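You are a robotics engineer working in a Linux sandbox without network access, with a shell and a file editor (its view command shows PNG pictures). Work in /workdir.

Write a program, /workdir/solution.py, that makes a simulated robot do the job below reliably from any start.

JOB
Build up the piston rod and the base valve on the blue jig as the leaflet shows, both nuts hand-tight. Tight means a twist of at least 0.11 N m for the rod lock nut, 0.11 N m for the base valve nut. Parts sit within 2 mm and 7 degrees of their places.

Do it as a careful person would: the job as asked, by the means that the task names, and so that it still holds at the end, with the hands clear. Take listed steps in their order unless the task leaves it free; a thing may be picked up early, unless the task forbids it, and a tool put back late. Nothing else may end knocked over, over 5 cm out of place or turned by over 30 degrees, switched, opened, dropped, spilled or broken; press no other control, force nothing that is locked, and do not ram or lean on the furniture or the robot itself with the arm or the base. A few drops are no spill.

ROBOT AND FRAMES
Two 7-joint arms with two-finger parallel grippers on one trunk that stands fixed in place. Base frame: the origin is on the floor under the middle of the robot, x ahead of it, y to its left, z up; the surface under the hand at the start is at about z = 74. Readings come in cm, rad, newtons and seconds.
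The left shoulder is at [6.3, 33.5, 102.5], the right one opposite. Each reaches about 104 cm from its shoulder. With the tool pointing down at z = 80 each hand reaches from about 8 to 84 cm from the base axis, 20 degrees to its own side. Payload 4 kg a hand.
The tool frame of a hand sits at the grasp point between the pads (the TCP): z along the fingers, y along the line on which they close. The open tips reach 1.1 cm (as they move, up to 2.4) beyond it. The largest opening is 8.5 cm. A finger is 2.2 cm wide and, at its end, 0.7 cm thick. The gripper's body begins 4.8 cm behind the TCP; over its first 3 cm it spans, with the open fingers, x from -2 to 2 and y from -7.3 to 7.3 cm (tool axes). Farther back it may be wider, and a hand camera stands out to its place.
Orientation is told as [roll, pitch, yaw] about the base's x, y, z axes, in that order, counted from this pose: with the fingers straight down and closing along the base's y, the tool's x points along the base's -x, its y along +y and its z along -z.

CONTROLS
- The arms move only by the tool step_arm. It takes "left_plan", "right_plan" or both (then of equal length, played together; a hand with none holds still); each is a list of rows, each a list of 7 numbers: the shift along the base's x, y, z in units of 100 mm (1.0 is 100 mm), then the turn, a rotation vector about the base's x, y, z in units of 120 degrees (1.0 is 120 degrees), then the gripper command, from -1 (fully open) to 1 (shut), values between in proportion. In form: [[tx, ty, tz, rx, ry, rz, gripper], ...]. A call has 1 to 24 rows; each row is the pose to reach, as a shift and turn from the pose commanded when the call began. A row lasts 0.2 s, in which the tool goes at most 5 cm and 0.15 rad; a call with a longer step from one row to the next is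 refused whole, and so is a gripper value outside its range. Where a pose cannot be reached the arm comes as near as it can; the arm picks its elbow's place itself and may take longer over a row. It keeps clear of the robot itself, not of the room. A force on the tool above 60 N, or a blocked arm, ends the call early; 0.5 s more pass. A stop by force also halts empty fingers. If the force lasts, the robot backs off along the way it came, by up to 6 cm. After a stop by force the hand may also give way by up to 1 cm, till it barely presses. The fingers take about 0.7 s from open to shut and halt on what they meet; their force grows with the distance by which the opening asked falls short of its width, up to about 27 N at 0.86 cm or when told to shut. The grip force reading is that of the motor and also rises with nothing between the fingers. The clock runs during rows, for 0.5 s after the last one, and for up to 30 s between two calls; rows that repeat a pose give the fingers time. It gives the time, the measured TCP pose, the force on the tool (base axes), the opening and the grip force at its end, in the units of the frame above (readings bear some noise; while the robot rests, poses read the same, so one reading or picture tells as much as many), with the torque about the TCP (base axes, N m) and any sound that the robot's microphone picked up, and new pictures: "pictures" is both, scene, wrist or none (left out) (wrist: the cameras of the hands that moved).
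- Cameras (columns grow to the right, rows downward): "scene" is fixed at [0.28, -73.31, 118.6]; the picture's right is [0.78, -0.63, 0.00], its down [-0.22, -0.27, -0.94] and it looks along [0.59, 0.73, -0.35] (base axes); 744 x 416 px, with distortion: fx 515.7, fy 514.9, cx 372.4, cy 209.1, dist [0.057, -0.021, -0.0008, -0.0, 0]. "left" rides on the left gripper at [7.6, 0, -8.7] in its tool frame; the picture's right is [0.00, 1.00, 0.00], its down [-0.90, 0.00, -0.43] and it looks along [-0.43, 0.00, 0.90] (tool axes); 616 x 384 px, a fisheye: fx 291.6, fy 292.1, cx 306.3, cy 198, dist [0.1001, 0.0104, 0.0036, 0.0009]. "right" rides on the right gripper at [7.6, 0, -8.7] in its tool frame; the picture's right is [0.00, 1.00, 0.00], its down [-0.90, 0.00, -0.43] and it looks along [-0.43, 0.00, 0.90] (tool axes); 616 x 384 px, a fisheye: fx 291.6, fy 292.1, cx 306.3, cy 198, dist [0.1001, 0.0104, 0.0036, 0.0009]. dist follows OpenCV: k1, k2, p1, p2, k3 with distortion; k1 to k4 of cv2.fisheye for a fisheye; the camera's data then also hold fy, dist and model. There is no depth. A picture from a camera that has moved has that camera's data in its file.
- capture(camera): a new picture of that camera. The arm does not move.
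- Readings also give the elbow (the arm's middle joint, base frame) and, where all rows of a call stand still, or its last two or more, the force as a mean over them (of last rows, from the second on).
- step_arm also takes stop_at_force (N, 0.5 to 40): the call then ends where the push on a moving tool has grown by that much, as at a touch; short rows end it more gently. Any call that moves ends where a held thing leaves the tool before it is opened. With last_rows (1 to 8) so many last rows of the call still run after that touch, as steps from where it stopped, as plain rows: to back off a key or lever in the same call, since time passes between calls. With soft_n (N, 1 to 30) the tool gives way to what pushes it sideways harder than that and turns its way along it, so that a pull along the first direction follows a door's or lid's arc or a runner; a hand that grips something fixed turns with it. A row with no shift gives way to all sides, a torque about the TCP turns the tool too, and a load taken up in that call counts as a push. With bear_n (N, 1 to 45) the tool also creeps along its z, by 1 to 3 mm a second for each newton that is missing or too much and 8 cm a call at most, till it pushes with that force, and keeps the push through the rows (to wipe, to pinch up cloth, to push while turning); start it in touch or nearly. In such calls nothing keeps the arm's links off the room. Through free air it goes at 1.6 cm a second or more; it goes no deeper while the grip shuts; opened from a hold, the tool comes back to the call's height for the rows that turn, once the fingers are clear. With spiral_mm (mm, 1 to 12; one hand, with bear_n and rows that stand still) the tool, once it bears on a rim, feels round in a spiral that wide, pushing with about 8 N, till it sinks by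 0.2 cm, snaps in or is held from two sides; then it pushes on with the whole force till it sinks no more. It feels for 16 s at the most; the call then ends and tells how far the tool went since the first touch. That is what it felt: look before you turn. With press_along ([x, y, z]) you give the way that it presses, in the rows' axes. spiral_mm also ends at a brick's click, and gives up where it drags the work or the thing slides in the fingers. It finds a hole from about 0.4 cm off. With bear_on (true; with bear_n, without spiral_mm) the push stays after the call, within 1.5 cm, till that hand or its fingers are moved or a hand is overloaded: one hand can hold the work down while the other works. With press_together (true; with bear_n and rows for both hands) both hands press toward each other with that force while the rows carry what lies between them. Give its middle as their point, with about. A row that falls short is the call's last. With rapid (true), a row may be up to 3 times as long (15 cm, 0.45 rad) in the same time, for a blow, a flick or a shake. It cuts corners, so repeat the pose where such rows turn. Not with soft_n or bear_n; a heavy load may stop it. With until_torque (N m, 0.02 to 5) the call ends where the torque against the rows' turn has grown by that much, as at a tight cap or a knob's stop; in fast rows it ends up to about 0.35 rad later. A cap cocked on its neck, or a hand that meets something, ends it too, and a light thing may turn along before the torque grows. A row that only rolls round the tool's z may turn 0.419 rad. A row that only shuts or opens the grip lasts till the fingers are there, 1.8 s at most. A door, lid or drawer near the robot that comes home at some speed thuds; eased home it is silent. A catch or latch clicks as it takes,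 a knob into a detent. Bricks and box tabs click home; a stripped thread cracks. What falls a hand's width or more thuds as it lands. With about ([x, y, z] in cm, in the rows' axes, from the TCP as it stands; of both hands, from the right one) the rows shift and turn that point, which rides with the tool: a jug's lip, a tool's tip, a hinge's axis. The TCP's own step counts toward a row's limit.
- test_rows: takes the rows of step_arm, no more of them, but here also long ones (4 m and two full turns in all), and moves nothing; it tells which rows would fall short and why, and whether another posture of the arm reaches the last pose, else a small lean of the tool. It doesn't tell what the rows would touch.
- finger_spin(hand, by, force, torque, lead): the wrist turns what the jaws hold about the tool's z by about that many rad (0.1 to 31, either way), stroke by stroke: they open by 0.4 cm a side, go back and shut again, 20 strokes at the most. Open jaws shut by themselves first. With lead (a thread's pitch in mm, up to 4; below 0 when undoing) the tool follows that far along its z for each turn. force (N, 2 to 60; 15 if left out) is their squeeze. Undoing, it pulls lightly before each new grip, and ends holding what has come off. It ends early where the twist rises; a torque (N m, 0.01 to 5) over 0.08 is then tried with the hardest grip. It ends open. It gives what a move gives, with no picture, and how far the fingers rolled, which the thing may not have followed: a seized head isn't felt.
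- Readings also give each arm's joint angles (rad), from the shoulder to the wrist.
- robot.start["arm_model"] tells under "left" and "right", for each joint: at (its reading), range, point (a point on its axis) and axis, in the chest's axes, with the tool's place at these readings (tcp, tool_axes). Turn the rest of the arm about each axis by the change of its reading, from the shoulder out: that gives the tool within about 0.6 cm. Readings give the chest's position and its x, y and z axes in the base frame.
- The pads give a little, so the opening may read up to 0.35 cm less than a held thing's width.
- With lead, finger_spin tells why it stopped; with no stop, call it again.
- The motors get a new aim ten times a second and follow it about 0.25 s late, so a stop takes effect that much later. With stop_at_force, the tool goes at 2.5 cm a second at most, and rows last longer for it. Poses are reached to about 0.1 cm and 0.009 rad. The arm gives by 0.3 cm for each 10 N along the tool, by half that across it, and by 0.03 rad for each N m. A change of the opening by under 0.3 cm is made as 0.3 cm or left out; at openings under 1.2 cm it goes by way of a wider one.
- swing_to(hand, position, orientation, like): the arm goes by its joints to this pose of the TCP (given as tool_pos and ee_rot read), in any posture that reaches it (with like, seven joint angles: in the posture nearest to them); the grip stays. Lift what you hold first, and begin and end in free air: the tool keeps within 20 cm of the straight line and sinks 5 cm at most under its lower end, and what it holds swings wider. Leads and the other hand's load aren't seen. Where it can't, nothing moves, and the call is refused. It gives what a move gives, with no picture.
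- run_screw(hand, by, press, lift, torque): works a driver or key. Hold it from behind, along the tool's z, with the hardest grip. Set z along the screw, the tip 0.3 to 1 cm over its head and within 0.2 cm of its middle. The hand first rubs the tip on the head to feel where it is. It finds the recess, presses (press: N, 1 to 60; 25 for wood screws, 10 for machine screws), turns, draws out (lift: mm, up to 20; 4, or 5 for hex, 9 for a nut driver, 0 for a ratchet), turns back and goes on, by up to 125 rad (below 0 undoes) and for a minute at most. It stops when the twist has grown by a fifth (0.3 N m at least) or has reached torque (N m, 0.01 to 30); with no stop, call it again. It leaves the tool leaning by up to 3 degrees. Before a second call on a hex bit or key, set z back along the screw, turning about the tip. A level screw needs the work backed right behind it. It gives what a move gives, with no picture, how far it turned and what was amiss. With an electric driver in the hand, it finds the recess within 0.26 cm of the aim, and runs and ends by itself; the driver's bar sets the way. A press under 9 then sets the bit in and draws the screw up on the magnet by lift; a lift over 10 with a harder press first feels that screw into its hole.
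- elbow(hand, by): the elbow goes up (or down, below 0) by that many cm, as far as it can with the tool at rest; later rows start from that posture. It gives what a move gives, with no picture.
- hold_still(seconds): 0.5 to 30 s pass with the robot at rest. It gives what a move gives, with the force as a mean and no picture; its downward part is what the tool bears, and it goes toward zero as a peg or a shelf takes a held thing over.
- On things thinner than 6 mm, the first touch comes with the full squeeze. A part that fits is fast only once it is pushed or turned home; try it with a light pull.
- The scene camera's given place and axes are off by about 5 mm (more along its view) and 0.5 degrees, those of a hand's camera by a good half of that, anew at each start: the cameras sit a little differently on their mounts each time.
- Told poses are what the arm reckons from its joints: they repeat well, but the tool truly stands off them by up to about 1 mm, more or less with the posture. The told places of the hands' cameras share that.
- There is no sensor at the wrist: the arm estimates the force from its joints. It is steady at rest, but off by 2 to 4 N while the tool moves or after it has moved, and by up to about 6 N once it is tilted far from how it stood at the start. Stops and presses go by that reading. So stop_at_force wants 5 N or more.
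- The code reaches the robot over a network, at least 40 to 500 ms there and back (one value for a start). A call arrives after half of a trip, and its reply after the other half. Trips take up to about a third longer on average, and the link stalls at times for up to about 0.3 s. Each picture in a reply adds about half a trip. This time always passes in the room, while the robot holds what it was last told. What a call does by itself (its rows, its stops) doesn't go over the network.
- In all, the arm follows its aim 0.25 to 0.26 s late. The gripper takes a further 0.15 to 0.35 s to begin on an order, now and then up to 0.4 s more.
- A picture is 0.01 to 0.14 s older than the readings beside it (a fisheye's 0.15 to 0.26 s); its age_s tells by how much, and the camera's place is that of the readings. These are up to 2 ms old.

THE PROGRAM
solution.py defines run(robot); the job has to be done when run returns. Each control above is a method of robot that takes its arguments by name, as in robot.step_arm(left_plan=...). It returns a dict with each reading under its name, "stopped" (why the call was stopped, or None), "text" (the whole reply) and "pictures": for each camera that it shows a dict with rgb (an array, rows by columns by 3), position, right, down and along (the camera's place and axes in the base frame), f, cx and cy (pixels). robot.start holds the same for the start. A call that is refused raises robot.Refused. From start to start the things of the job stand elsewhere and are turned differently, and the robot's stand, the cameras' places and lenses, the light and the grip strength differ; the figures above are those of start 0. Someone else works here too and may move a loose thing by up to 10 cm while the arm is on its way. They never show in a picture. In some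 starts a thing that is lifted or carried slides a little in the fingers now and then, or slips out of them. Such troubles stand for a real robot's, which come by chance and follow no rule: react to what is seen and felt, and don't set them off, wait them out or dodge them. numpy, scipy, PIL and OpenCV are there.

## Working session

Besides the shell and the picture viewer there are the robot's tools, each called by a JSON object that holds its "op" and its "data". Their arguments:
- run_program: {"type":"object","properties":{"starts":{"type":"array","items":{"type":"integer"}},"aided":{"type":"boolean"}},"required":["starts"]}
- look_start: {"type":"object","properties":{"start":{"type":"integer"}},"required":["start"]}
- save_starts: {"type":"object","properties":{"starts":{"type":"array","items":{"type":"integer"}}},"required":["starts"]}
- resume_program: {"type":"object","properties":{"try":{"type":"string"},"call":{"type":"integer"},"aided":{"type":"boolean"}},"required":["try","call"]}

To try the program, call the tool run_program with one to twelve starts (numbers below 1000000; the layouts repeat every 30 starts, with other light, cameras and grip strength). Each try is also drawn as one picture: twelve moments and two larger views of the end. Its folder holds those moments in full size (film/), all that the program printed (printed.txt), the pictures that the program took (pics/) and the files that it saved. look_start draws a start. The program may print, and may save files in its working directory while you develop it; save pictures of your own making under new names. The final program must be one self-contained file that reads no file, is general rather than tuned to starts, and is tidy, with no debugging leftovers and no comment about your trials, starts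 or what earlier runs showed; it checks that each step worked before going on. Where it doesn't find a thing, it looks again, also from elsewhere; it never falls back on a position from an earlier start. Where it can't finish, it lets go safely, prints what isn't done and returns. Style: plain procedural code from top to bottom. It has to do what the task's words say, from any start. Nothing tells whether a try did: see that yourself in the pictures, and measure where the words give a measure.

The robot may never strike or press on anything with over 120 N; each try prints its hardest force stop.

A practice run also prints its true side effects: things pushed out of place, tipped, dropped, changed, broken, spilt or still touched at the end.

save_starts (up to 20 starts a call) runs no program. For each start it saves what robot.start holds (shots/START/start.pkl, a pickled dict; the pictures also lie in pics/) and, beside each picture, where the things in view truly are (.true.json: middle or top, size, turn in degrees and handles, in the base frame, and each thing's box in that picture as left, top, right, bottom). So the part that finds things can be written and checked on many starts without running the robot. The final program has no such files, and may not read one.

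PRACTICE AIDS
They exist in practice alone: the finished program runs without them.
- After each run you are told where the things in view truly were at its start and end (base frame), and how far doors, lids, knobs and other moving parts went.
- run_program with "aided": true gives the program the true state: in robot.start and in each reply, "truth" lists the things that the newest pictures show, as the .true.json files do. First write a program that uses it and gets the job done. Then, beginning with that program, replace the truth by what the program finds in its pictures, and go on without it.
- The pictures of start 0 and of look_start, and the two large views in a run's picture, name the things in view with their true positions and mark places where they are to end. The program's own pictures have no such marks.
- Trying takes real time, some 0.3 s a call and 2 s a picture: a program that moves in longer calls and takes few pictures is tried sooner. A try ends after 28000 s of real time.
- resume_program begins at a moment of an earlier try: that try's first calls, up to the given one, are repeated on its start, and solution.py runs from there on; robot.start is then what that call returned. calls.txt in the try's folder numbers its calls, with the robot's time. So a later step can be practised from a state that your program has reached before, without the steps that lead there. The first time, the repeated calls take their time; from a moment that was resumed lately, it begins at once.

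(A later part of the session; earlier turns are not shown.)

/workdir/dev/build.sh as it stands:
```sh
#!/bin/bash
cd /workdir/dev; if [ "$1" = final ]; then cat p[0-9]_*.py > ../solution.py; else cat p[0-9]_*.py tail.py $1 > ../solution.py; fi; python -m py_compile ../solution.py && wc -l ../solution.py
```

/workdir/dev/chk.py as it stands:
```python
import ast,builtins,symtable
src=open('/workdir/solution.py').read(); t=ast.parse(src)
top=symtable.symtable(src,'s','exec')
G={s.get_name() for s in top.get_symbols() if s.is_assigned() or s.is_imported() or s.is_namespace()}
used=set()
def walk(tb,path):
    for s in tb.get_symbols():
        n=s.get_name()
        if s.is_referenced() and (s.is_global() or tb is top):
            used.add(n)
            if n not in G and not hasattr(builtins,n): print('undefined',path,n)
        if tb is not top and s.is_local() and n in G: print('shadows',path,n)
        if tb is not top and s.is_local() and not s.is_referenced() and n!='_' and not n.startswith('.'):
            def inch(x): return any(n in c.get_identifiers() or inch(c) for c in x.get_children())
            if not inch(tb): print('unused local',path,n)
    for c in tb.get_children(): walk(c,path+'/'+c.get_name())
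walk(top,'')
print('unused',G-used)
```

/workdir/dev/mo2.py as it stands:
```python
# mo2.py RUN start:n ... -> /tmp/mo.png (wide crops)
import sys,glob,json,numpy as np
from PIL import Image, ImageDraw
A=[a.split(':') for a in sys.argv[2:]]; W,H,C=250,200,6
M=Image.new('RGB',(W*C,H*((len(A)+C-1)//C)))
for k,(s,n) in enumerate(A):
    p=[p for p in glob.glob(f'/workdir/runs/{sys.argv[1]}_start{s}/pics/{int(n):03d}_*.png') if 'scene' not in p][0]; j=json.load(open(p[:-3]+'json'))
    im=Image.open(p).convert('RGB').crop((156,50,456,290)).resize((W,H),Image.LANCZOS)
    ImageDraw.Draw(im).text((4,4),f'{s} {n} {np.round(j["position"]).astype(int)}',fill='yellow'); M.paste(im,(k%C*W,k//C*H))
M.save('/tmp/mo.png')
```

{"op": "run_program", "data": {"starts": [479,480,481,482,483,484,485,486], "aided": true}}

```text
start 479: the program ran to its end; ended at 2850 s after 1398 calls; force stops 0; side effects: none; picture: runs/052_start479/film.png
truly, at the start (base frame, cm): foam buffer middle [45.3, 25.9, 75.3], turned 18.0 degrees; striker cap middle [45.8, -3.4, 74.5], turned -92.0 degrees; rod seal middle [56.6, 14.4, 74.4], turned -166.0 degrees; guide bush middle [71.0, -5.7, 75.0], turned 66.0 degrees; rebound bumper middle [49.4, 13.0, 74.5], turned -172.0 degrees; top-out spring middle [39.8, -3.6, 75.3], turned -25.0 degrees; spring collar middle [64.9, 30.2, 74.4], turned -106.0 degrees; stop plate middle [66.4, -33.0, 76.1], turned -68.0 degrees; small valve disc middle [62.2, -22.6, 76.0], turned -68.0 degrees; large valve disc middle [67.4, -20.5, 76.0], turned -68.0 degrees; banded piston middle [48.9, -40.2, 74.7], turned -2.0 degrees; large valve disc middle [69.5, -25.7, 76.0], turned -68.0 degrees; small valve disc middle [64.3, -27.8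, 76.0], turned -68.0 degrees; spacer sleeve middle [45.9, -9.5, 74.5], turned -89.0 degrees; valve body middle [49.3, -17.4, 74.5], turned 45.0 degrees; large valve disc middle [71.6, -30.9, 76.0], turned -68.0 degrees
truly, at the end (base frame, cm): foam buffer middle [60.0, -2.4, 79.5], turned -17.0 degrees; striker cap middle [60.1, -2.5, 81.3], turned -88.0 degrees; rod seal middle [60.0, -2.5, 82.2], turned 163.0 degrees; guide bush middle [60.0, -2.4, 83.7], turned 25.0 degrees; rebound bumper middle [60.0, -2.4, 85.2], turned 166.0 degrees; top-out spring middle [59.9, -2.4, 86.9], turned 7.0 degrees; spring collar middle [60.0, -2.5, 88.6], turned -134.0 degrees; stop plate middle [60.0, -2.5, 89.9], turned -84.0 degrees; banded piston middle [60.1, -2.5, 91.4], turned 28.0 degrees; large valve disc middle [60.0, -12.5, 79.6], turned -20.0 degrees; spacer sleeve middle [60.0, -2.5, 93.2], turned -127.0 degrees; valve body middle [60.0, -12.5, 78.9], turned -27.0 degrees; large valve disc middle [60.0, -2.4, 92.3], turned -58.0 degrees; cone spring middle [60.0, -12.6, 80.3], turned 119.0 degrees; valve bolt middle [60.0, -12.5, 79.7], turned -33.0 degrees; rod lock nut middle [60.0, -2.5, 94.3], turned 147.0 degrees
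All parts are fitted and both nuts are tight.
bias -0.25 drops 7 drags 0 failed grasps {}

start 480: the program ran to its end; ended at 2782 s after 1400 calls; force stops 0; side effects: none; picture: runs/052_start480/film.png
truly, at the start (base frame, cm): foam buffer middle [70.5, 10.7, 75.3], turned 53.0 degrees; striker cap middle [56.3, 27.4, 74.5], turned 1.0 degrees; rod seal middle [47.4, 29.1, 74.4], turned 149.0 degrees; guide bush middle [49.7, 15.7, 75.0], turned -166.0 degrees; rebound bumper middle [48.7, 0.0, 74.5], turned 120.0 degrees; top-out spring middle [73.3, -8.9, 75.3], turned -150.0 degrees; spring collar middle [74.1, 19.4, 74.4], turned 91.0 degrees; stop plate middle [65.6, -28.8, 76.1], turned -86.0 degrees; small valve disc middle [64.9, -17.7, 76.0], turned -86.0 degrees; large valve disc middle [70.5, -17.3, 76.0], turned -86.0 degrees; banded piston middle [51.7, -25.6, 74.7], turned -132.0 degrees; large valve disc middle [70.8, -22.9, 76.0], turned -86.0 degrees; small valve disc middle [65.2, -23.3, 76.0], turned -86.0 degrees; spacer sleeve middle [55.2, -15.2, 74.5], turned 101.0 degrees; valve body middle [43.3, -32.6, 74.5], turned -36.0 degrees; large valve disc middle [71.2, -28.5, 76.0], turned -86.0 degrees
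truly, at the end (base frame, cm): foam buffer middle [60.0, 7.5, 79.5], turned 92.0 degrees; striker cap middle [60.0, 7.5, 81.3], turned -58.0 degrees; rod seal middle [60.1, 7.5, 82.2], turned 122.0 degrees; guide bush middle [60.0, 7.5, 83.7], turned -180.0 degrees; rebound bumper middle [60.0, 7.5, 85.2], turned 107.0 degrees; top-out spring middle [60.0, 7.4, 86.9], turned -125.0 degrees; spring collar middle [60.0, 7.5, 88.6], turned 75.0 degrees; stop plate middle [60.0, 7.5, 89.9], turned 31.0 degrees; banded piston middle [60.0, 7.5, 91.4], turned -67.0 degrees; large valve disc middle [60.0, -2.5, 79.6], turned -73.0 degrees; spacer sleeve middle [60.0, 7.5, 93.2], turned 101.0 degrees; valve body middle [60.0, -2.5, 78.9], turned 17.0 degrees; cone spring middle [60.0, -2.6, 80.3], turned -55.0 degrees; valve bolt middle [60.0, -2.5, 79.7], turned -35.0 degrees; rod lock nut middle [60.0, 7.5, 94.3], turned 49.0 degrees; base valve nut middle [60.0, -2.5, 81.4], turned -112.0 degrees
All parts are fitted and both nuts are tight.
bias 0.2 drops 4 drags 0 failed grasps {'rod lock nut': 1, 'valve bolt': 1}

start 481: the program ran to its end; ended at 2792 s after 1280 calls; force stops 0; side effects: none; picture: runs/052_start481/film.png
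truly, at the start (base frame, cm): foam buffer middle [53.7, 16.3, 75.3], turned -178.0 degrees; striker cap middle [69.1, 5.4, 74.5], turned -122.0 degrees; rod seal middle [46.0, -0.7, 74.4], turned 19.0 degrees; guide bush middle [45.7, 23.2, 75.0], turned 108.0 degrees; rebound bumper middle [36.4, -4.3, 74.5], turned -50.0 degrees; top-out spring middle [84.2, 12.0, 75.3], turned 169.0 degrees; spring collar middle [76.3, 13.8, 74.4], turned -9.0 degrees; stop plate middle [66.8, -40.1, 76.1], turned -78.0 degrees; small valve disc middle [64.5, -29.1, 76.0], turned -78.0 degrees; large valve disc middle [70.0, -28.0, 76.0], turned -78.0 degrees; banded piston middle [40.1, -32.8, 74.7], turned -122.0 degrees; large valve disc middle [71.1, -33.4, 76.0], turned -78.0 degrees; small valve disc middle [65.6, -34.6, 76.0], turned -78.0 degrees; spacer sleeve middle [55.0, -18.9, 74.5], turned -78.0 degrees; valve body middle [49.6, -17.4, 74.5], turned 163.0 degrees; large valve disc middle [72.3, -38.9, 76.0], turned -78.0 degrees
truly, at the end (base frame, cm): foam buffer middle [65.0, -7.5, 79.5], turned -178.0 degrees; striker cap middle [65.0, -7.5, 81.3], turned 12.0 degrees; rod seal middle [65.0, -7.5, 82.2], turned -49.0 degrees; guide bush middle [65.0, -7.5, 83.7], turned 37.0 degrees; rebound bumper middle [65.0, -7.5, 85.2], turned -73.0 degrees; top-out spring middle [64.9, -7.5, 86.9], turned 162.0 degrees; spring collar middle [65.0, -7.5, 88.6], turned -17.0 degrees; stop plate middle [65.0, -7.5, 89.9], turned -88.0 degrees; large valve disc middle [65.0, -7.4, 90.6], turned -53.0 degrees; banded piston middle [65.0, -7.5, 91.4], turned -93.0 degrees; large valve disc middle [65.0, -7.4, 92.3], turned -56.0 degrees; spacer sleeve middle [65.0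, -7.4, 93.2], turned -38.0 degrees; valve body middle [65.0, -17.4, 78.9], turned 109.0 degrees; large valve disc middle [65.0, -17.5, 79.6], turned -122.0 degrees; cone spring middle [65.0, -17.4, 80.3], turned -114.0 degrees; valve bolt middle [65.0, -17.5, 79.7], turned 85.0 degrees
All parts are fitted and both nuts are tight.
bias 0 drops 6 drags 0 failed grasps {}

start 482: the program ran to its end; ended at 2897 s after 1352 calls; force stops 0; side effects: none; picture: runs/052_start482/film.png
truly, at the start (base frame, cm): foam buffer middle [59.0, 8.0, 75.3], turned -158.0 degrees; striker cap middle [52.0, -0.7, 74.5], turned 99.0 degrees; rod seal middle [73.5, 13.7, 74.4], turned 48.0 degrees; guide bush middle [50.5, 16.6, 75.0], turned -27.0 degrees; rebound bumper middle [57.9, 13.5, 74.5], turned 106.0 degrees; top-out spring middle [92.8, 8.2, 75.3], turned -95.0 degrees; spring collar middle [74.1, -7.8, 74.4], turned -157.0 degrees; stop plate middle [70.6, -34.4, 76.1], turned -80.0 degrees; small valve disc middle [68.6, -23.4, 76.0], turned -80.0 degrees; large valve disc middle [74.1, -22.4, 76.0], turned -80.0 degrees; banded piston middle [67.4, -44.7, 74.7], turned -58.0 degrees; large valve disc middle [75.1, -27.9, 76.0], turned -80.0 degrees; small valve disc middle [69.6, -28.9, 76.0], turned -80.0 degrees; spacer sleeve middle [56.3, -33.3, 74.5], turned 12.0 degrees; valve body middle [59.7, -21.8, 74.5], turned 66.0 degrees; large valve disc middle [76.1, -33.4, 76.0], turned -80.0 degrees
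truly, at the end (base frame, cm): foam buffer middle [65.0, -2.5, 79.5], turned -150.0 degrees; striker cap middle [65.0, -2.5, 81.3], turned 104.0 degrees; rod seal middle [65.0, -2.5, 82.2], turned 40.0 degrees; guide bush middle [65.0, -2.5, 83.7], turned -76.0 degrees; rebound bumper middle [65.0, -2.5, 85.2], turned 161.0 degrees; top-out spring middle [65.0, -2.5, 86.9], turned -165.0 degrees; spring collar middle [65.0, -2.5, 88.6], turned -177.0 degrees; stop plate middle [65.0, -2.5, 89.9], turned -35.0 degrees; banded piston middle [65.1, -2.5, 91.4], turned -17.0 degrees; large valve disc middle [65.0, -12.5, 79.6], turned 73.0 degrees; spacer sleeve middle [65.0, -2.5, 93.2], turned 76.0 degrees; valve body middle [65.0, -12.5, 78.9], turned 32.0 degrees; large valve disc middle [65.0, -2.5, 92.3], turned -47.0 degrees; cone spring middle [65.0, -12.5, 80.3], turned 71.0 degrees; valve bolt middle [65.0, -12.5, 79.7], turned 145.0 degrees; rod lock nut middle [65.0, -2.5, 94.3], turned -90.0 degrees
All parts are fitted and both nuts are tight.
bias 0 drops 7 drags 0 failed grasps {'foam buffer': 1, 'large disc': 1}

start 483: the program ran to its end; ended at 2797 s after 1195 calls; force stops 0; side effects: none; picture: runs/052_start483/film.png
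truly, at the start (base frame, cm): foam buffer middle [85.7, 29.5, 75.3], turned -110.0 degrees; striker cap middle [71.4, 14.8, 74.5], turned 173.0 degrees; rod seal middle [48.1, -7.6, 74.4], turned 124.0 degrees; guide bush middle [32.5, 3.0, 75.0], turned -125.0 degrees; rebound bumper middle [54.6, 11.9, 74.5], turned 8.0 degrees; top-out spring middle [81.9, 21.2, 75.3], turned -145.0 degrees; spring collar middle [58.8, 21.7, 74.4], turned -142.0 degrees; stop plate middle [61.1, -38.2, 76.1], turned -114.0 degrees; small valve disc middle [65.7, -28.0, 76.0], turned -114.0 degrees; large valve disc middle [70.8, -30.2, 76.0], turned -114.0 degrees; banded piston middle [50.6, -22.0, 74.7], turned -35.0 degrees; large valve disc middle [68.5, -35.4, 76.0], turned -114.0 degrees; small valve disc middle [63.4, -33.1, 76.0], turned -114.0 degrees; spacer sleeve middle [33.5, -26.1, 74.5], turned -108.0 degrees; valve body middle [68.9, -17.7, 74.5], turned -177.0 degrees; large valve disc middle [66.3, -40.5, 76.0], turned -114.0 degrees
truly, at the end (base frame, cm): foam buffer middle [60.0, -2.5, 79.5], turned -135.0 degrees; striker cap middle [60.0, -2.5, 81.3], turned -167.0 degrees; rod seal middle [60.0, -2.5, 82.2], turned 89.0 degrees; guide bush middle [60.0, -2.5, 83.7], turned -95.0 degrees; rebound bumper middle [60.0, -2.5, 85.2], turned -4.0 degrees; top-out spring middle [60.0, -2.4, 86.9], turned 17.0 degrees; spring collar middle [60.0, -2.5, 88.6], turned 178.0 degrees; stop plate middle [60.0, -2.5, 89.9], turned -74.0 degrees; large valve disc middle [60.1, -12.5, 79.6], turned -103.0 degrees; banded piston middle [60.0, -2.5, 91.4], turned -16.0 degrees; large valve disc middle [60.0, -2.5, 92.3], turned -106.0 degrees; small valve disc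 middle [60.0, -2.5, 92.6], turned -77.0 degrees; spacer sleeve middle [60.0, -2.5, 93.2], turned -73.0 degrees; valve body middle [60.0, -12.5, 78.9], turned -163.0 degrees; cone spring middle [60.1, -12.5, 80.3], turned 46.0 degrees; valve bolt middle [60.0, -12.5, 79.7], turned 145.0 degrees
All parts are fitted and both nuts are tight.
bias 0.2 drops 5 drags 0 failed grasps {}

start 484: the program ran to its end; ended at 3555 s after 1538 calls; force stops 0; side effects: none; picture: runs/052_start484/film.png
truly, at the start (base frame, cm): foam buffer middle [63.3, 37.9, 75.3], turned 13.0 degrees; striker cap middle [64.7, 30.7, 74.5], turned -54.0 degrees; rod seal middle [55.7, 38.1, 74.4], turned -154.0 degrees; guide bush middle [67.3, 50.0, 75.0], turned -91.0 degrees; rebound bumper middle [73.4, 28.7, 74.5], turned -15.0 degrees; top-out spring middle [73.6, 10.0, 75.3], turned 48.0 degrees; spring collar middle [48.8, 26.1, 74.4], turned -55.0 degrees; stop plate middle [63.3, -18.8, 76.1], turned -95.0 degrees; small valve disc middle [64.2, -7.6, 76.0], turned -95.0 degrees; large valve disc middle [69.8, -8.1, 76.0], turned -95.0 degrees; banded piston middle [48.8, -1.2, 74.7], turned -87.0 degrees; large valve disc middle [69.3, -13.7, 76.0], turned -95.0 degrees; small valve disc middle [63.8, -13.2, 76.0], turned -95.0 degrees; spacer sleeve middle [41.7, -6.6, 74.5], turned 176.0 degrees; valve body middle [66.2, -0.7, 74.5], turned 180.0 degrees; large valve disc middle [68.9, -19.3, 76.0], turned -95.0 degrees
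truly, at the end (base frame, cm): foam buffer middle [60.0, 17.5, 79.5], turned -4.0 degrees; striker cap middle [60.0, 17.5, 81.3], turned -58.0 degrees; rod seal middle [60.0, 17.5, 82.2], turned -146.0 degrees; guide bush middle [60.0, 17.5, 83.7], turned -128.0 degrees; rebound bumper middle [60.0, 17.5, 85.2], turned -35.0 degrees; top-out spring middle [60.0, 17.4, 86.9], turned 48.0 degrees; spring collar middle [60.0, 17.4, 88.6], turned -65.0 degrees; stop plate middle [60.0, 17.5, 89.9], turned 68.0 degrees; large valve disc middle [60.0, 7.5, 79.6], turned -84.0 degrees; banded piston middle [60.0, 17.5, 91.4], turned -60.0 degrees; large valve disc middle [60.0, 17.5, 92.3], turned -66.0 degrees; spacer sleeve middle [60.0, 17.5, 93.2], turned 175.0 degrees; valve body middle [60.0, 7.5, 78.9], turned 102.0 degrees; cone spring middle [60.0, 7.5, 80.3], turned -130.0 degrees; valve bolt middle [60.0, 7.5, 79.7], turned -155.0 degrees; rod lock nut middle [60.0, 17.5, 94.3], turned 172.0 degrees
All parts are fitted and both nuts are tight.
bias -0.25 drops 6 drags 2 failed grasps {'small disc': 4, 'cone spring': 1}

start 485: the program ran to its end; ended at 2154 s after 1114 calls; force stops 0; side effects: none; picture: runs/052_start485/film.png
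truly, at the start (base frame, cm): foam buffer middle [69.0, 29.2, 75.3], turned 107.0 degrees; striker cap middle [50.5, 25.4, 74.5], turned -90.0 degrees; rod seal middle [54.6, 6.7, 74.4], turned 84.0 degrees; guide bush middle [52.5, 12.9, 75.0], turned -8.0 degrees; rebound bumper middle [75.4, 10.7, 74.5], turned 80.0 degrees; top-out spring middle [40.0, 1.8, 75.3], turned 19.0 degrees; spring collar middle [71.1, -3.5, 74.4], turned -79.0 degrees; stop plate middle [58.0, -39.5, 76.1], turned -85.0 degrees; small valve disc middle [56.9, -28.3, 76.0], turned -85.0 degrees; large valve disc middle [62.5, -27.8, 76.0], turned -85.0 degrees; banded piston middle [69.3, 7.3, 74.7], turned -124.0 degrees; large valve disc middle [63.0, -33.4, 76.0], turned -85.0 degrees; small valve disc middle [57.4, -33.9, 76.0], turned -85.0 degrees; spacer sleeve middle [71.9, -20.1, 74.5], turned 94.0 degrees; valve body middle [45.9, -43.1, 74.5], turned -97.0 degrees; large valve disc middle [63.5, -39.0, 76.0], turned -85.0 degrees
truly, at the end (base frame, cm): foam buffer middle [60.0, -2.5, 79.5], turned 99.0 degrees; striker cap middle [60.0, -2.5, 81.3], turned -104.0 degrees; rod seal middle [60.0, -2.5, 82.2], turned 109.0 degrees; guide bush middle [60.0, -2.5, 83.7], turned 21.0 degrees; rebound bumper middle [60.0, -2.5, 85.2], turned 91.0 degrees; top-out spring middle [60.0, -2.5, 86.9], turned 43.0 degrees; spring collar middle [60.0, -2.5, 88.6], turned -133.0 degrees; stop plate middle [60.0, -2.5, 89.9], turned 26.0 degrees; banded piston middle [60.0, -2.4, 91.4], turned -136.0 degrees; large valve disc middle [60.0, -12.5, 79.6], turned -95.0 degrees; small valve disc middle [60.1, -2.5, 92.6], turned -17.0 degrees; spacer sleeve middle [60.1, -2.5, 93.2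], turned -108.0 degrees; valve body middle [60.0, -12.5, 78.9], turned -43.0 degrees; large valve disc middle [60.1, -2.5, 92.3], turned -76.0 degrees; cone spring middle [60.0, -12.5, 80.3], turned -105.0 degrees; valve bolt middle [60.0, -12.5, 79.7], turned 145.0 degrees
All parts are fitted and both nuts are tight.
bias 0 drops 5 drags 0 failed grasps {}

start 486: the program ran to its end; ended at 2604 s after 1306 calls; force stops 0; side effects: none; picture: runs/052_start486/film.png
truly, at the start (base frame, cm): foam buffer middle [78.9, 34.3, 75.3], turned 145.0 degrees; striker cap middle [53.9, -10.1, 74.5], turned -159.0 degrees; rod seal middle [45.5, 22.4, 74.4], turned -123.0 degrees; guide bush middle [74.8, 1.8, 75.0], turned 63.0 degrees; rebound bumper middle [39.9, -4.6, 74.5], turned 81.0 degrees; top-out spring middle [86.4, 33.8, 75.3], turned 170.0 degrees; spring collar middle [47.9, 3.5, 74.4], turned 18.0 degrees; stop plate middle [68.7, -37.6, 76.1], turned -73.0 degrees; small valve disc middle [65.4, -26.9, 76.0], turned -73.0 degrees; large valve disc middle [70.8, -25.2, 76.0], turned -73.0 degrees; banded piston middle [40.4, -25.7, 74.7], turned -40.0 degrees; large valve disc middle [72.4, -30.6, 76.0], turned -73.0 degrees; small valve disc middle [67.0, -32.2, 76.0], turned -73.0 degrees; spacer sleeve middle [50.2, -35.2, 74.5], turned -152.0 degrees; valve body middle [74.3, -6.8, 74.5], turned -38.0 degrees; large valve disc middle [74.0, -36.0, 76.0], turned -73.0 degrees
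truly, at the end (base frame, cm): foam buffer middle [65.0, 2.5, 79.5], turned 110.0 degrees; striker cap middle [65.0, 2.5, 81.3], turned -132.0 degrees; rod seal middle [65.0, 2.5, 82.2], turned -138.0 degrees; guide bush middle [65.0, 2.5, 83.7], turned 13.0 degrees; rebound bumper middle [65.0, 2.5, 85.2], turned 60.0 degrees; top-out spring middle [65.0, 2.5, 86.9], turned 137.0 degrees; spring collar middle [65.0, 2.5, 88.6], turned -14.0 degrees; stop plate middle [65.0, 2.5, 89.9], turned -70.0 degrees; large valve disc middle [65.0, -7.5, 79.6], turned -162.0 degrees; banded piston middle [65.0, 2.5, 91.4], turned -44.0 degrees; valve body middle [65.0, -7.5, 78.9], turned -72.0 degrees; cone spring middle [65.0, -7.5, 80.3], turned 123.0 degrees; valve bolt middle [65.0, -7.5, 79.7], turned -155.0 degrees; base valve nut middle [65.0, -7.5, 81.4], turned 109.0 degrees
All parts are fitted and both nuts are tight.
bias 0 drops 7 drags 0 failed grasps {'spacer sleeve': 1}
```

```bash
cd /workdir; cp dev/bak8/solution_048.py solution.py
```

```text
(no output)
```

```bash
cd /workdir/dev; ./build.sh final; python chk.py | grep -v "unused local"; awk 'length>120{print "long: "FNR}' ../solution.py; grep -n "open(\|pickle\|truth\|_t(\|print(" ../solution.py; diff bak8/solution_048.py ../solution.py; mkdir -p bak9; cp p?_*.py bak9/; cp ../solution.py bak9/solution_053.py
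```

```text
1546 ../solution.py
unused {'run'}
1544:        print("Not fitted: " + ", ".join(step[0] for step in now.todo))
1546:        print("All parts are fitted and both nuts are tight.")
50c50
<     "striker cap": Part(4.4, 1.0, 4.4, 0.15, (2.55, 1.28, 0.10, -0.76, 0.05), 1.4, (1.36, 0.10, -0.84)),
---
>     "striker cap": Part(4.4, 1.0, 4.4, 0.06, (2.55, 1.28, 0.10, -0.76, 0.05), 1.4, (1.36, 0.10, -0.84)),
1195c1195
<     if shift > 0.5:
---
>     if shift > 1.5:
1260a1261,1267
> def aim_at(thing, plan):
>     """Hover and grip for a thing. Leaning pads have little hold on a flat one, so each retry aims farther or nearer."""
>     ahead = (0, 0.15, -0.15, 0.3)[len(thing.barred) % 4] if plan.tilt > 20 and PARTS[thing.name].height < 1.1 else 0
>     way = way_to_bench(plan.hand, thing, plan.point, plan.take, plan.tilt)
>     return [shifted(pose, *ahead * heading(plan.take)) for pose in way[2:]]
> 
> 
1276c1283
<     elif shift < 0.6 and grasp(plan, *way_to_bench(hand, thing, plan.point, plan.take, plan.tilt)[2:]):
---
>     elif shift < 0.6 and grasp(plan, *aim_at(thing, plan)):
```

{"op": "run_program", "data": {"starts": [492,493,494,495,496,497,498,499,500,508]}}

```text
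start 492: the program ran to its end; ended at 2084 s after 986 calls; force stops 0; side effects: none; picture: runs/053_start492/film.png
truly, at the start (base frame, cm): foam buffer middle [48.4, 11.4, 75.3], turned -83.0 degrees; striker cap middle [40.3, 36.4, 74.5], turned -41.0 degrees; rod seal middle [86.5, 26.0, 74.4], turned 112.0 degrees; guide bush middle [59.4, 17.3, 75.0], turned 170.0 degrees; rebound bumper middle [88.9, 18.6, 74.5], turned 33.0 degrees; top-out spring middle [53.8, 3.6, 75.3], turned 147.0 degrees; spring collar middle [67.2, 26.0, 74.4], turned 19.0 degrees; stop plate middle [63.4, -23.3, 76.1], turned -111.0 degrees; small valve disc middle [67.4, -12.9, 76.0], turned -111.0 degrees; large valve disc middle [72.7, -14.9, 76.0], turned -111.0 degrees; banded piston middle [50.0, -5.9, 74.7], turned 140.0 degrees; large valve disc middle [70.6, -20.1, 76.0], turned -111.0 degrees; small valve disc middle [65.4, -18.1, 76.0], turned -111.0 degrees; spacer sleeve middle [46.9, 3.3, 74.5], turned 3.0 degrees; valve body middle [70.9, -4.3, 74.5], turned -62.0 degrees; large valve disc middle [68.6, -25.3, 76.0], turned -111.0 degrees
truly, at the end (base frame, cm): foam buffer middle [60.0, 7.5, 79.5], turned -95.0 degrees; striker cap middle [60.0, 7.5, 81.3], turned -67.0 degrees; rod seal middle [60.0, 7.5, 82.2], turned 93.0 degrees; guide bush middle [60.0, 7.5, 83.7], turned -167.0 degrees; rebound bumper middle [60.0, 7.5, 85.2], turned 14.0 degrees; top-out spring middle [60.0, 7.6, 86.9], turned -172.0 degrees; spring collar middle [60.0, 7.5, 88.6], turned 21.0 degrees; stop plate middle [59.9, 7.5, 89.9], turned -62.0 degrees; large valve disc middle [60.0, 7.5, 92.3], turned -105.0 degrees; banded piston middle [60.0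, 7.5, 91.4], turned 178.0 degrees; spacer sleeve middle [60.0, 7.5, 93.2], turned -27.0 degrees; valve body middle [60.0, -2.5, 78.9], turned -107.0 degrees; large valve disc middle [60.0, -2.5, 79.6], turned 96.0 degrees; cone spring middle [60.1, -2.5, 80.3], turned 3.0 degrees; valve bolt middle [60.0, -2.5, 79.7], turned 147.0 degrees; rod lock nut middle [60.0, 7.5, 94.3], turned 168.0 degrees
All parts are fitted and both nuts are tight.

start 493: the program ran to its end; ended at 1675 s after 876 calls; force stops 0; side effects: none; picture: runs/053_start493/film.png
truly, at the start (base frame, cm): foam buffer middle [46.5, 26.3, 75.3], turned 47.0 degrees; striker cap middle [67.1, 43.1, 74.5], turned -142.0 degrees; rod seal middle [83.1, 17.0, 74.4], turned 69.0 degrees; guide bush middle [49.0, 12.9, 75.0], turned 176.0 degrees; rebound bumper middle [83.6, 28.8, 74.5], turned -52.0 degrees; top-out spring middle [70.8, 27.8, 75.3], turned 122.0 degrees; spring collar middle [45.9, 32.2, 74.4], turned 137.0 degrees; stop plate middle [63.0, -31.5, 76.1], turned -97.0 degrees; small valve disc middle [64.4, -20.4, 76.0], turned -97.0 degrees; large valve disc middle [70.0, -21.1, 76.0], turned -97.0 degrees; banded piston middle [53.3, -1.2, 74.7], turned -103.0 degrees; large valve disc middle [69.2, -26.7, 76.0], turned -97.0 degrees; small valve disc middle [63.7, -25.9, 76.0], turned -97.0 degrees; spacer sleeve middle [70.5, -0.7, 74.5], turned -62.0 degrees; valve body middle [50.4, -9.5, 74.5], turned 136.0 degrees; large valve disc middle [68.5, -32.2, 76.0], turned -97.0 degrees
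truly, at the end (base frame, cm): foam buffer middle [60.0, 7.5, 79.5], turned 24.0 degrees; striker cap middle [60.0, 7.6, 81.3], turned 177.0 degrees; rod seal middle [60.0, 7.5, 82.2], turned 45.0 degrees; guide bush middle [60.0, 7.5, 83.7], turned 166.0 degrees; rebound bumper middle [60.0, 7.5, 85.2], turned -79.0 degrees; top-out spring middle [60.0, 7.5, 86.9], turned 93.0 degrees; spring collar middle [60.0, 7.5, 88.6], turned 116.0 degrees; stop plate middle [59.9, 7.5, 89.9], turned -64.0 degrees; large valve disc middle [60.0, -2.5, 79.6], turned -50.0 degrees; banded piston middle [60.0, 7.5, 91.4], turned -69.0 degrees; large valve disc middle [60.0, 7.5, 92.3], turned -72.0 degrees; small valve disc middle [60.0, 7.5, 90.3], turned -46.0 degrees; spacer sleeve middle [60.0, 7.5, 93.2], turned -61.0 degrees; valve body middle [60.0, -2.5, 78.9], turned 180.0 degrees; large valve disc middle [60.0, 7.5, 90.6], turned -75.0 degrees; cone spring middle [59.9, -2.4, 80.3], turned -76.0 degrees
All parts are fitted and both nuts are tight.

start 494: the program ran to its end; ended at 2036 s after 1005 calls; force stops 0; side effects: none; picture: runs/053_start494/film.png
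truly, at the start (base frame, cm): foam buffer middle [83.3, 0.7, 75.3], turned -161.0 degrees; striker cap middle [36.8, 15.8, 74.5], turned -127.0 degrees; rod seal middle [51.4, -4.0, 74.4], turned 121.0 degrees; guide bush middle [58.2, 11.3, 75.0], turned 13.0 degrees; rebound bumper middle [71.3, 14.9, 74.5], turned 30.0 degrees; top-out spring middle [56.2, -13.9, 75.3], turned 103.0 degrees; spring collar middle [55.7, 5.3, 74.4], turned -39.0 degrees; stop plate middle [66.6, -39.4, 76.1], turned -91.0 degrees; small valve disc middle [66.9, -28.2, 76.0], turned -91.0 degrees; large valve disc middle [72.5, -28.3, 76.0], turned -91.0 degrees; banded piston middle [51.0, -18.8, 74.7], turned -138.0 degrees; large valve disc middle [72.3, -33.9, 76.0], turned -91.0 degrees; small valve disc middle [66.7, -33.8, 76.0], turned -91.0 degrees; spacer sleeve middle [49.4, -13.3, 74.5], turned -135.0 degrees; valve body middle [52.2, -31.6, 74.5], turned 4.0 degrees; large valve disc middle [72.2, -39.5, 76.0], turned -91.0 degrees
truly, at the end (base frame, cm): foam buffer middle [65.0, -2.5, 79.5], turned 170.0 degrees; striker cap middle [65.0, -2.5, 81.3], turned -160.0 degrees; rod seal middle [65.0, -2.5, 82.2], turned 133.0 degrees; guide bush middle [65.0, -2.5, 83.7], turned -15.0 degrees; rebound bumper middle [65.0, -2.5, 85.2], turned 17.0 degrees; top-out spring middle [65.0, -2.5, 86.9], turned 134.0 degrees; spring collar middle [65.0, -2.5, 88.6], turned -48.0 degrees; stop plate middle [65.0, -2.5, 89.9], turned -68.0 degrees; large valve disc middle [65.0, -12.5, 79.6], turned -66.0 degrees; banded piston middle [65.0, -2.5, 91.4], turned -118.0 degrees; large valve disc middle [65.0, -2.5, 92.3], turned -74.0 degrees; small valve disc middle [65.0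, -2.5, 92.6], turned -62.0 degrees; spacer sleeve middle [65.1, -2.5, 93.2], turned -115.0 degrees; valve body middle [65.0, -12.5, 78.9], turned 58.0 degrees; cone spring middle [65.0, -12.5, 80.3], turned -51.0 degrees; valve bolt middle [65.0, -12.5, 79.7], turned 145.0 degrees
All parts are fitted and both nuts are tight.

start 495: the program ran to its end; ended at 1813 s after 876 calls; force stops 0; side effects: none; picture: runs/053_start495/film.png
truly, at the start (base frame, cm): foam buffer middle [51.3, 12.7, 75.3], turned -31.0 degrees; striker cap middle [77.9, 15.1, 74.5], turned 0.0 degrees; rod seal middle [61.1, 16.4, 74.4], turned -126.0 degrees; guide bush middle [77.0, -18.1, 75.0], turned 178.0 degrees; rebound bumper middle [44.6, -11.4, 74.5], turned -38.0 degrees; top-out spring middle [56.9, -11.8, 75.3], turned -83.0 degrees; spring collar middle [83.1, 25.3, 74.4], turned 103.0 degrees; stop plate middle [68.2, -38.9, 76.1], turned -108.0 degrees; small valve disc middle [71.6, -28.2, 76.0], turned -108.0 degrees; large valve disc middle [76.9, -29.9, 76.0], turned -108.0 degrees; banded piston middle [64.9, 2.1, 74.7], turned -87.0 degrees; large valve disc middle [75.2, -35.2, 76.0], turned -108.0 degrees; small valve disc middle [69.9, -33.5, 76.0], turned -108.0 degrees; spacer sleeve middle [59.6, -36.3, 74.5], turned -27.0 degrees; valve body middle [52.4, -21.0, 74.5], turned -90.0 degrees; large valve disc middle [73.5, -40.5, 76.0], turned -108.0 degrees
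truly, at the end (base frame, cm): foam buffer middle [65.0, -7.4, 79.5], turned -57.0 degrees; striker cap middle [65.0, -7.4, 81.3], turned -30.0 degrees; rod seal middle [65.0, -7.5, 82.2], turned -136.0 degrees; guide bush middle [65.0, -7.4, 83.7], turned -174.0 degrees; rebound bumper middle [65.0, -7.5, 85.2], turned -17.0 degrees; top-out spring middle [65.1, -7.4, 86.9], turned -60.0 degrees; spring collar middle [65.0, -7.5, 88.6], turned 80.0 degrees; stop plate middle [65.0, -7.5, 89.9], turned -90.0 degrees; large valve disc middle [65.0, -17.5, 79.6], turned -62.0 degrees; banded piston middle [65.0, -7.5, 91.4], turned -42.0 degrees; large valve disc middle [65.0, -7.4, 92.3], turned -88.0 degrees; spacer sleeve middle [65.0, -7.4, 93.2], turned 0.0 degrees; valve body middle [65.1, -17.5, 78.9], turned -132.0 degrees; large valve disc middle [65.0, -7.4, 90.6], turned -89.0 degrees; cone spring middle [65.0, -17.4, 80.3], turned 2.0 degrees; valve bolt middle [65.0, -17.5, 79.7], turned -35.0 degrees
All parts are fitted and both nuts are tight.

start 496: the program ran to its end; ended at 1997 s after 958 calls; force stops 0; side effects: none; picture: runs/053_start496/film.png
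truly, at the start (base frame, cm): foam buffer middle [73.5, 4.1, 75.3], turned 135.0 degrees; striker cap middle [77.8, 26.6, 74.5], turned 165.0 degrees; rod seal middle [52.2, -12.5, 74.4], turned -22.0 degrees; guide bush middle [61.6, 14.2, 75.0], turned -121.0 degrees; rebound bumper middle [77.5, -16.5, 74.5], turned 45.0 degrees; top-out spring middle [43.6, 3.2, 75.3], turned -5.0 degrees; spring collar middle [45.8, -11.5, 74.4], turned 4.0 degrees; stop plate middle [67.3, -41.9, 76.1], turned -90.0 degrees; small valve disc middle [67.3, -30.8, 76.0], turned -90.0 degrees; large valve disc middle [72.9, -30.7, 76.0], turned -90.0 degrees; banded piston middle [72.8, -10.1, 74.7], turned 88.0 degrees; large valve disc middle [72.9, -36.3, 76.0], turned -90.0 degrees; small valve disc middle [67.3, -36.4, 76.0], turned -90.0 degrees; spacer sleeve middle [78.9, -22.8, 74.5], turned 158.0 degrees; valve body middle [44.3, -41.7, 74.5], turned 115.0 degrees; large valve disc middle [72.9, -41.9, 76.0], turned -90.0 degrees
truly, at the end (base frame, cm): foam buffer middle [65.0, -7.5, 79.5], turned 127.0 degrees; striker cap middle [65.0, -7.5, 81.3], turned 144.0 degrees; rod seal middle [65.0, -7.5, 82.2], turned -15.0 degrees; guide bush middle [65.0, -7.5, 83.7], turned -138.0 degrees; rebound bumper middle [65.0, -7.5, 85.2], turned 56.0 degrees; top-out spring middle [65.1, -7.5, 86.9], turned 4.0 degrees; spring collar middle [65.0, -7.5, 88.6], turned 23.0 degrees; stop plate middle [65.0, -7.5, 89.9], turned -67.0 degrees; small valve disc middle [65.0, -7.5, 90.3], turned -69.0 degrees; large valve disc middle [65.0, -7.5, 90.6], turned -56.0 degrees; banded piston middle [65.0, -7.5, 91.4], turned 9.0 degrees; large valve disc middle [65.0, -7.4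, 92.3], turned -57.0 degrees; spacer sleeve middle [65.0, -7.4, 93.2], turned 166.0 degrees; valve body middle [65.0, -17.5, 78.9], turned 169.0 degrees; large valve disc middle [65.0, -17.5, 79.6], turned -77.0 degrees; cone spring middle [65.0, -17.5, 80.3], turned -122.0 degrees
All parts are fitted and both nuts are tight.

start 497: the program ran to its end; ended at 2995 s after 1518 calls; force stops 0; side effects: none; picture: runs/053_start497/film.png
truly, at the start (base frame, cm): foam buffer middle [58.1, 20.1, 75.3], turned 65.0 degrees; striker cap middle [55.2, 33.6, 74.5], turned -74.0 degrees; rod seal middle [48.3, 23.1, 74.4], turned -119.0 degrees; guide bush middle [67.8, 16.1, 75.0], turned 12.0 degrees; rebound bumper middle [42.6, 21.2, 74.5], turned -61.0 degrees; top-out spring middle [74.9, 5.9, 75.3], turned 171.0 degrees; spring collar middle [69.0, 32.0, 74.4], turned 71.0 degrees; stop plate middle [67.0, -24.0, 76.1], turned -62.0 degrees; small valve disc middle [61.8, -14.1, 76.0], turned -62.0 degrees; large valve disc middle [66.7, -11.4, 76.0], turned -62.0 degrees; banded piston middle [46.4, 15.6, 74.7], turned 34.0 degrees; large valve disc middle [69.4, -16.4, 76.0], turned -62.0 degrees; small valve disc middle [64.4, -19.0, 76.0], turned -62.0 degrees; spacer sleeve middle [46.2, -24.1, 74.5], turned -33.0 degrees; valve body middle [42.1, -2.1, 74.5], turned -125.0 degrees; large valve disc middle [72.0, -21.3, 76.0], turned -62.0 degrees
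truly, at the end (base frame, cm): foam buffer middle [60.0, 7.5, 79.5], turned 73.0 degrees; striker cap middle [60.0, 7.5, 81.3], turned -66.0 degrees; rod seal middle [60.0, 7.5, 82.2], turned -179.0 degrees; guide bush middle [60.0, 7.5, 83.7], turned 14.0 degrees; rebound bumper middle [60.0, 7.5, 85.2], turned -67.0 degrees; top-out spring middle [60.1, 7.4, 86.9], turned -170.0 degrees; spring collar middle [60.0, 7.5, 88.6], turned 44.0 degrees; stop plate middle [60.0, 7.5, 89.9], turned -60.0 degrees; banded piston middle [60.0, 7.5, 91.4], turned -15.0 degrees; large valve disc middle [60.0, 7.5, 92.3], turned -15.0 degrees; spacer sleeve middle [59.9, 7.5, 93.2], turned -16.0 degrees; valve body middle [60.0, -2.4, 78.9], turned -101.0 degrees; large valve disc middle [60.0, -2.4, 79.6], turned -53.0 degrees; cone spring middle [60.1, -2.4, 80.3], turned 160.0 degrees; valve bolt middle [60.0, -2.5, 79.7], turned -155.0 degrees; rod lock nut middle [60.0, 7.5, 94.3], turned 114.0 degrees
All parts are fitted and both nuts are tight.

start 498: the program ran to its end; ended at 1811 s after 868 calls; force stops 0; side effects: none; picture: runs/053_start498/film.png
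truly, at the start (base frame, cm): foam buffer middle [70.5, 33.5, 75.3], turned -50.0 degrees; striker cap middle [81.4, 9.4, 74.5], turned 88.0 degrees; rod seal middle [61.2, 31.1, 74.4], turned -42.0 degrees; guide bush middle [49.3, 24.7, 75.0], turned 3.0 degrees; rebound bumper middle [60.6, -16.3, 74.5], turned -82.0 degrees; top-out spring middle [93.6, 20.4, 75.3], turned -146.0 degrees; spring collar middle [73.0, 43.5, 74.4], turned -71.0 degrees; stop plate middle [70.7, -30.1, 76.1], turned -93.0 degrees; small valve disc middle [71.3, -19.0, 76.0], turned -93.0 degrees; large valve disc middle [76.8, -19.2, 76.0], turned -93.0 degrees; banded piston middle [72.9, -38.0, 74.7], turned -134.0 degrees; large valve disc middle [76.6, -24.8, 76.0], turned -93.0 degrees; small valve disc middle [71.0, -24.6, 76.0], turned -93.0 degrees; spacer sleeve middle [77.0, -3.6, 74.5], turned -97.0 degrees; valve body middle [79.6, -42.3, 74.5], turned -129.0 degrees; large valve disc middle [76.3, -30.4, 76.0], turned -93.0 degrees
truly, at the end (base frame, cm): foam buffer middle [65.0, 2.6, 79.5], turned -70.0 degrees; striker cap middle [65.0, 2.6, 81.3], turned 104.0 degrees; rod seal middle [65.0, 2.5, 82.2], turned -63.0 degrees; guide bush middle [65.0, 2.5, 83.7], turned -16.0 degrees; rebound bumper middle [65.0, 2.5, 85.2], turned -105.0 degrees; spring collar middle [65.0, 2.6, 88.6], turned -110.0 degrees; large valve disc middle [65.0, -7.5, 79.6], turned -59.0 degrees; banded piston middle [65.0, 2.5, 91.4], turned -110.0 degrees; large valve disc middle [65.0, 2.5, 92.3], turned -81.0 degrees; spacer sleeve middle [65.0, 2.5, 93.2], turned -109.0 degrees; valve body middle [65.0, -7.4, 78.9], turned -104.0 degrees; cone spring middle [65.1, -7.4,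 80.3], turned 108.0 degrees; valve bolt middle [65.0, -7.5, 79.7], turned 85.0 degrees; rod lock nut middle [65.0, 2.5, 94.3], turned 29.0 degrees; base valve nut middle [65.0, -7.5, 81.4], turned 47.0 degrees
All parts are fitted and both nuts are tight.

start 499: the program ran to its end; ended at 1891 s after 954 calls; force stops 0; side effects: none; picture: runs/053_start499/film.png
truly, at the start (base frame, cm): foam buffer middle [52.9, 37.1, 75.3], turned -44.0 degrees; striker cap middle [69.3, 32.6, 74.5], turned 176.0 degrees; rod seal middle [57.0, 23.5, 74.4], turned 65.0 degrees; guide bush middle [41.9, 23.0, 75.0], turned -39.0 degrees; rebound bumper middle [50.2, -10.2, 74.5], turned 97.0 degrees; top-out spring middle [41.5, 3.6, 75.3], turned -104.0 degrees; spring collar middle [44.1, 8.4, 74.4], turned 128.0 degrees; stop plate middle [67.5, -27.6, 76.1], turned -91.0 degrees; small valve disc middle [67.7, -16.4, 76.0], turned -91.0 degrees; large valve disc middle [73.3, -16.5, 76.0], turned -91.0 degrees; banded piston middle [51.7, 8.4, 74.7], turned -30.0 degrees; large valve disc middle [73.2, -22.1, 76.0], turned -91.0 degrees; small valve disc middle [67.6, -22.0, 76.0], turned -91.0 degrees; spacer sleeve middle [61.7, -10.7, 74.5], turned -175.0 degrees; valve body middle [32.8, -1.5, 74.5], turned 98.0 degrees; large valve disc middle [73.1, -27.7, 76.0], turned -91.0 degrees
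truly, at the end (base frame, cm): foam buffer middle [60.0, 7.5, 79.5], turned -65.0 degrees; striker cap middle [60.0, 7.5, 81.3], turned 145.0 degrees; rod seal middle [60.0, 7.5, 82.2], turned 16.0 degrees; guide bush middle [60.0, 7.6, 83.7], turned -63.0 degrees; rebound bumper middle [60.0, 7.5, 85.2], turned 119.0 degrees; top-out spring middle [60.0, 7.5, 86.9], turned -145.0 degrees; spring collar middle [60.0, 7.5, 88.6], turned 110.0 degrees; stop plate middle [60.0, 7.5, 89.9], turned -63.0 degrees; large valve disc middle [60.0, 7.5, 92.3], turned -79.0 degrees; banded piston middle [60.0, 7.5, 91.4], turned -62.0 degrees; large valve disc middle [60.0, -2.4, 79.6], turned -67.0 degrees; spacer sleeve middle [60.0, 7.5, 93.2], turned -158.0 degrees; valve body middle [60.0, -2.5, 78.9], turned 38.0 degrees; cone spring middle [60.0, -2.4, 80.3], turned -171.0 degrees; valve bolt middle [60.0, -2.5, 79.7], turned 85.0 degrees; rod lock nut middle [60.0, 7.5, 94.3], turned -63.0 degrees
All parts are fitted and both nuts are tight.

start 500: the program ran to its end; ended at 1815 s after 811 calls; force stops 0; side effects: none; picture: runs/053_start500/film.png
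truly, at the start (base frame, cm): foam buffer middle [41.3, 31.3, 75.3], turned -26.0 degrees; striker cap middle [48.7, 1.3, 74.5], turned -83.0 degrees; rod seal middle [71.5, 21.0, 74.4], turned -12.0 degrees; guide bush middle [59.0, 27.6, 75.0], turned -84.0 degrees; rebound bumper middle [79.1, 27.5, 74.5], turned -113.0 degrees; top-out spring middle [73.7, -6.7, 75.3], turned -51.0 degrees; spring collar middle [60.0, 16.5, 74.4], turned -92.0 degrees; stop plate middle [66.4, -30.1, 76.1], turned -83.0 degrees; small valve disc middle [65.0, -19.0, 76.0], turned -83.0 degrees; large valve disc middle [70.6, -18.3, 76.0], turned -83.0 degrees; banded piston middle [48.6, -6.0, 74.7], turned 100.0 degrees; large valve disc middle [71.2, -23.8, 76.0], turned -83.0 degrees; small valve disc middle [65.7, -24.5, 76.0], turned -83.0 degrees; spacer sleeve middle [49.5, 10.7, 74.5], turned -137.0 degrees; valve body middle [53.4, -25.5, 74.5], turned -138.0 degrees; large valve disc middle [71.9, -29.4, 76.0], turned -83.0 degrees
truly, at the end (base frame, cm): foam buffer middle [60.0, 7.5, 79.5], turned -61.0 degrees; striker cap middle [60.0, 7.5, 81.3], turned -50.0 degrees; rod seal middle [60.0, 7.5, 82.2], turned -33.0 degrees; guide bush middle [60.0, 7.5, 83.7], turned -135.0 degrees; rebound bumper middle [60.0, 7.5, 85.2], turned -142.0 degrees; top-out spring middle [59.9, 7.5, 86.9], turned -77.0 degrees; spring collar middle [60.0, 7.5, 88.6], turned -32.0 degrees; stop plate middle [60.0, 7.5, 89.9], turned -55.0 degrees; small valve disc middle [60.0, 7.5, 92.6], turned -80.0 degrees; banded piston middle [60.0, 7.5, 91.4], turned 103.0 degrees; large valve disc middle [60.0, 7.4, 92.3], turned -80.0 degrees; spacer sleeve middle [60.0, 7.5, 93.2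], turned -156.0 degrees; valve body middle [60.0, -2.5, 78.9], turned -164.0 degrees; large valve disc middle [60.0, -2.5, 79.6], turned -64.0 degrees; cone spring middle [60.0, -2.6, 80.3], turned -48.0 degrees; valve bolt middle [60.0, -2.5, 79.7], turned -33.0 degrees
All parts are fitted and both nuts are tight.

start 508: the program ran to its end; ended at 2011 s after 993 calls; force stops 0; side effects: none; picture: runs/053_start508/film.png
truly, at the start (base frame, cm): foam buffer middle [44.1, 16.0, 75.3], turned 28.0 degrees; striker cap middle [77.7, 33.4, 74.5], turned -118.0 degrees; rod seal middle [71.4, 26.1, 74.4], turned 44.0 degrees; guide bush middle [72.0, 45.7, 75.0], turned -26.0 degrees; rebound bumper middle [71.8, 17.8, 74.5], turned -14.0 degrees; top-out spring middle [67.9, 7.6, 75.3], turned 127.0 degrees; spring collar middle [37.9, 35.4, 74.4], turned -115.0 degrees; stop plate middle [59.7, -20.2, 76.1], turned -89.0 degrees; small valve disc middle [59.4, -9.0, 76.0], turned -89.0 degrees; large valve disc middle [65.0, -8.9, 76.0], turned -89.0 degrees; banded piston middle [57.5, -30.3, 74.7], turned -58.0 degrees; large valve disc middle [65.1, -14.5, 76.0], turned -89.0 degrees; small valve disc middle [59.5, -14.6, 76.0], turned -89.0 degrees; spacer sleeve middle [50.4, -2.1, 74.5], turned -143.0 degrees; valve body middle [63.8, -0.8, 74.5], turned 177.0 degrees; large valve disc middle [65.3, -20.1, 76.0], turned -89.0 degrees
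truly, at the end (base frame, cm): foam buffer middle [60.0, 17.5, 79.5], turned 23.0 degrees; striker cap middle [60.0, 17.5, 81.3], turned -137.0 degrees; rod seal middle [60.0, 17.5, 82.2], turned 27.0 degrees; guide bush middle [60.0, 17.5, 83.7], turned -56.0 degrees; rebound bumper middle [59.9, 17.5, 85.2], turned 35.0 degrees; top-out spring middle [60.0, 17.5, 86.9], turned 126.0 degrees; spring collar middle [60.0, 17.5, 88.6], turned -147.0 degrees; stop plate middle [60.0, 17.5, 89.9], turned -78.0 degrees; large valve disc middle [60.0, 7.5, 79.6], turned -51.0 degrees; banded piston middle [60.0, 17.5, 91.4], turned -14.0 degrees; large valve disc middle [60.0, 17.5, 92.3], turned -64.0 degrees; spacer sleeve middle [60.0, 17.5, 93.2], turned -101.0 degrees; valve body middle [60.0, 7.5, 78.9], turned 121.0 degrees; cone spring middle [60.1, 7.5, 80.3], turned 69.0 degrees; valve bolt middle [60.0, 7.5, 79.7], turned -155.0 degrees; rod lock nut middle [60.0, 17.5, 94.3], turned -1.0 degrees
All parts are fitted and both nuts are tight.
```

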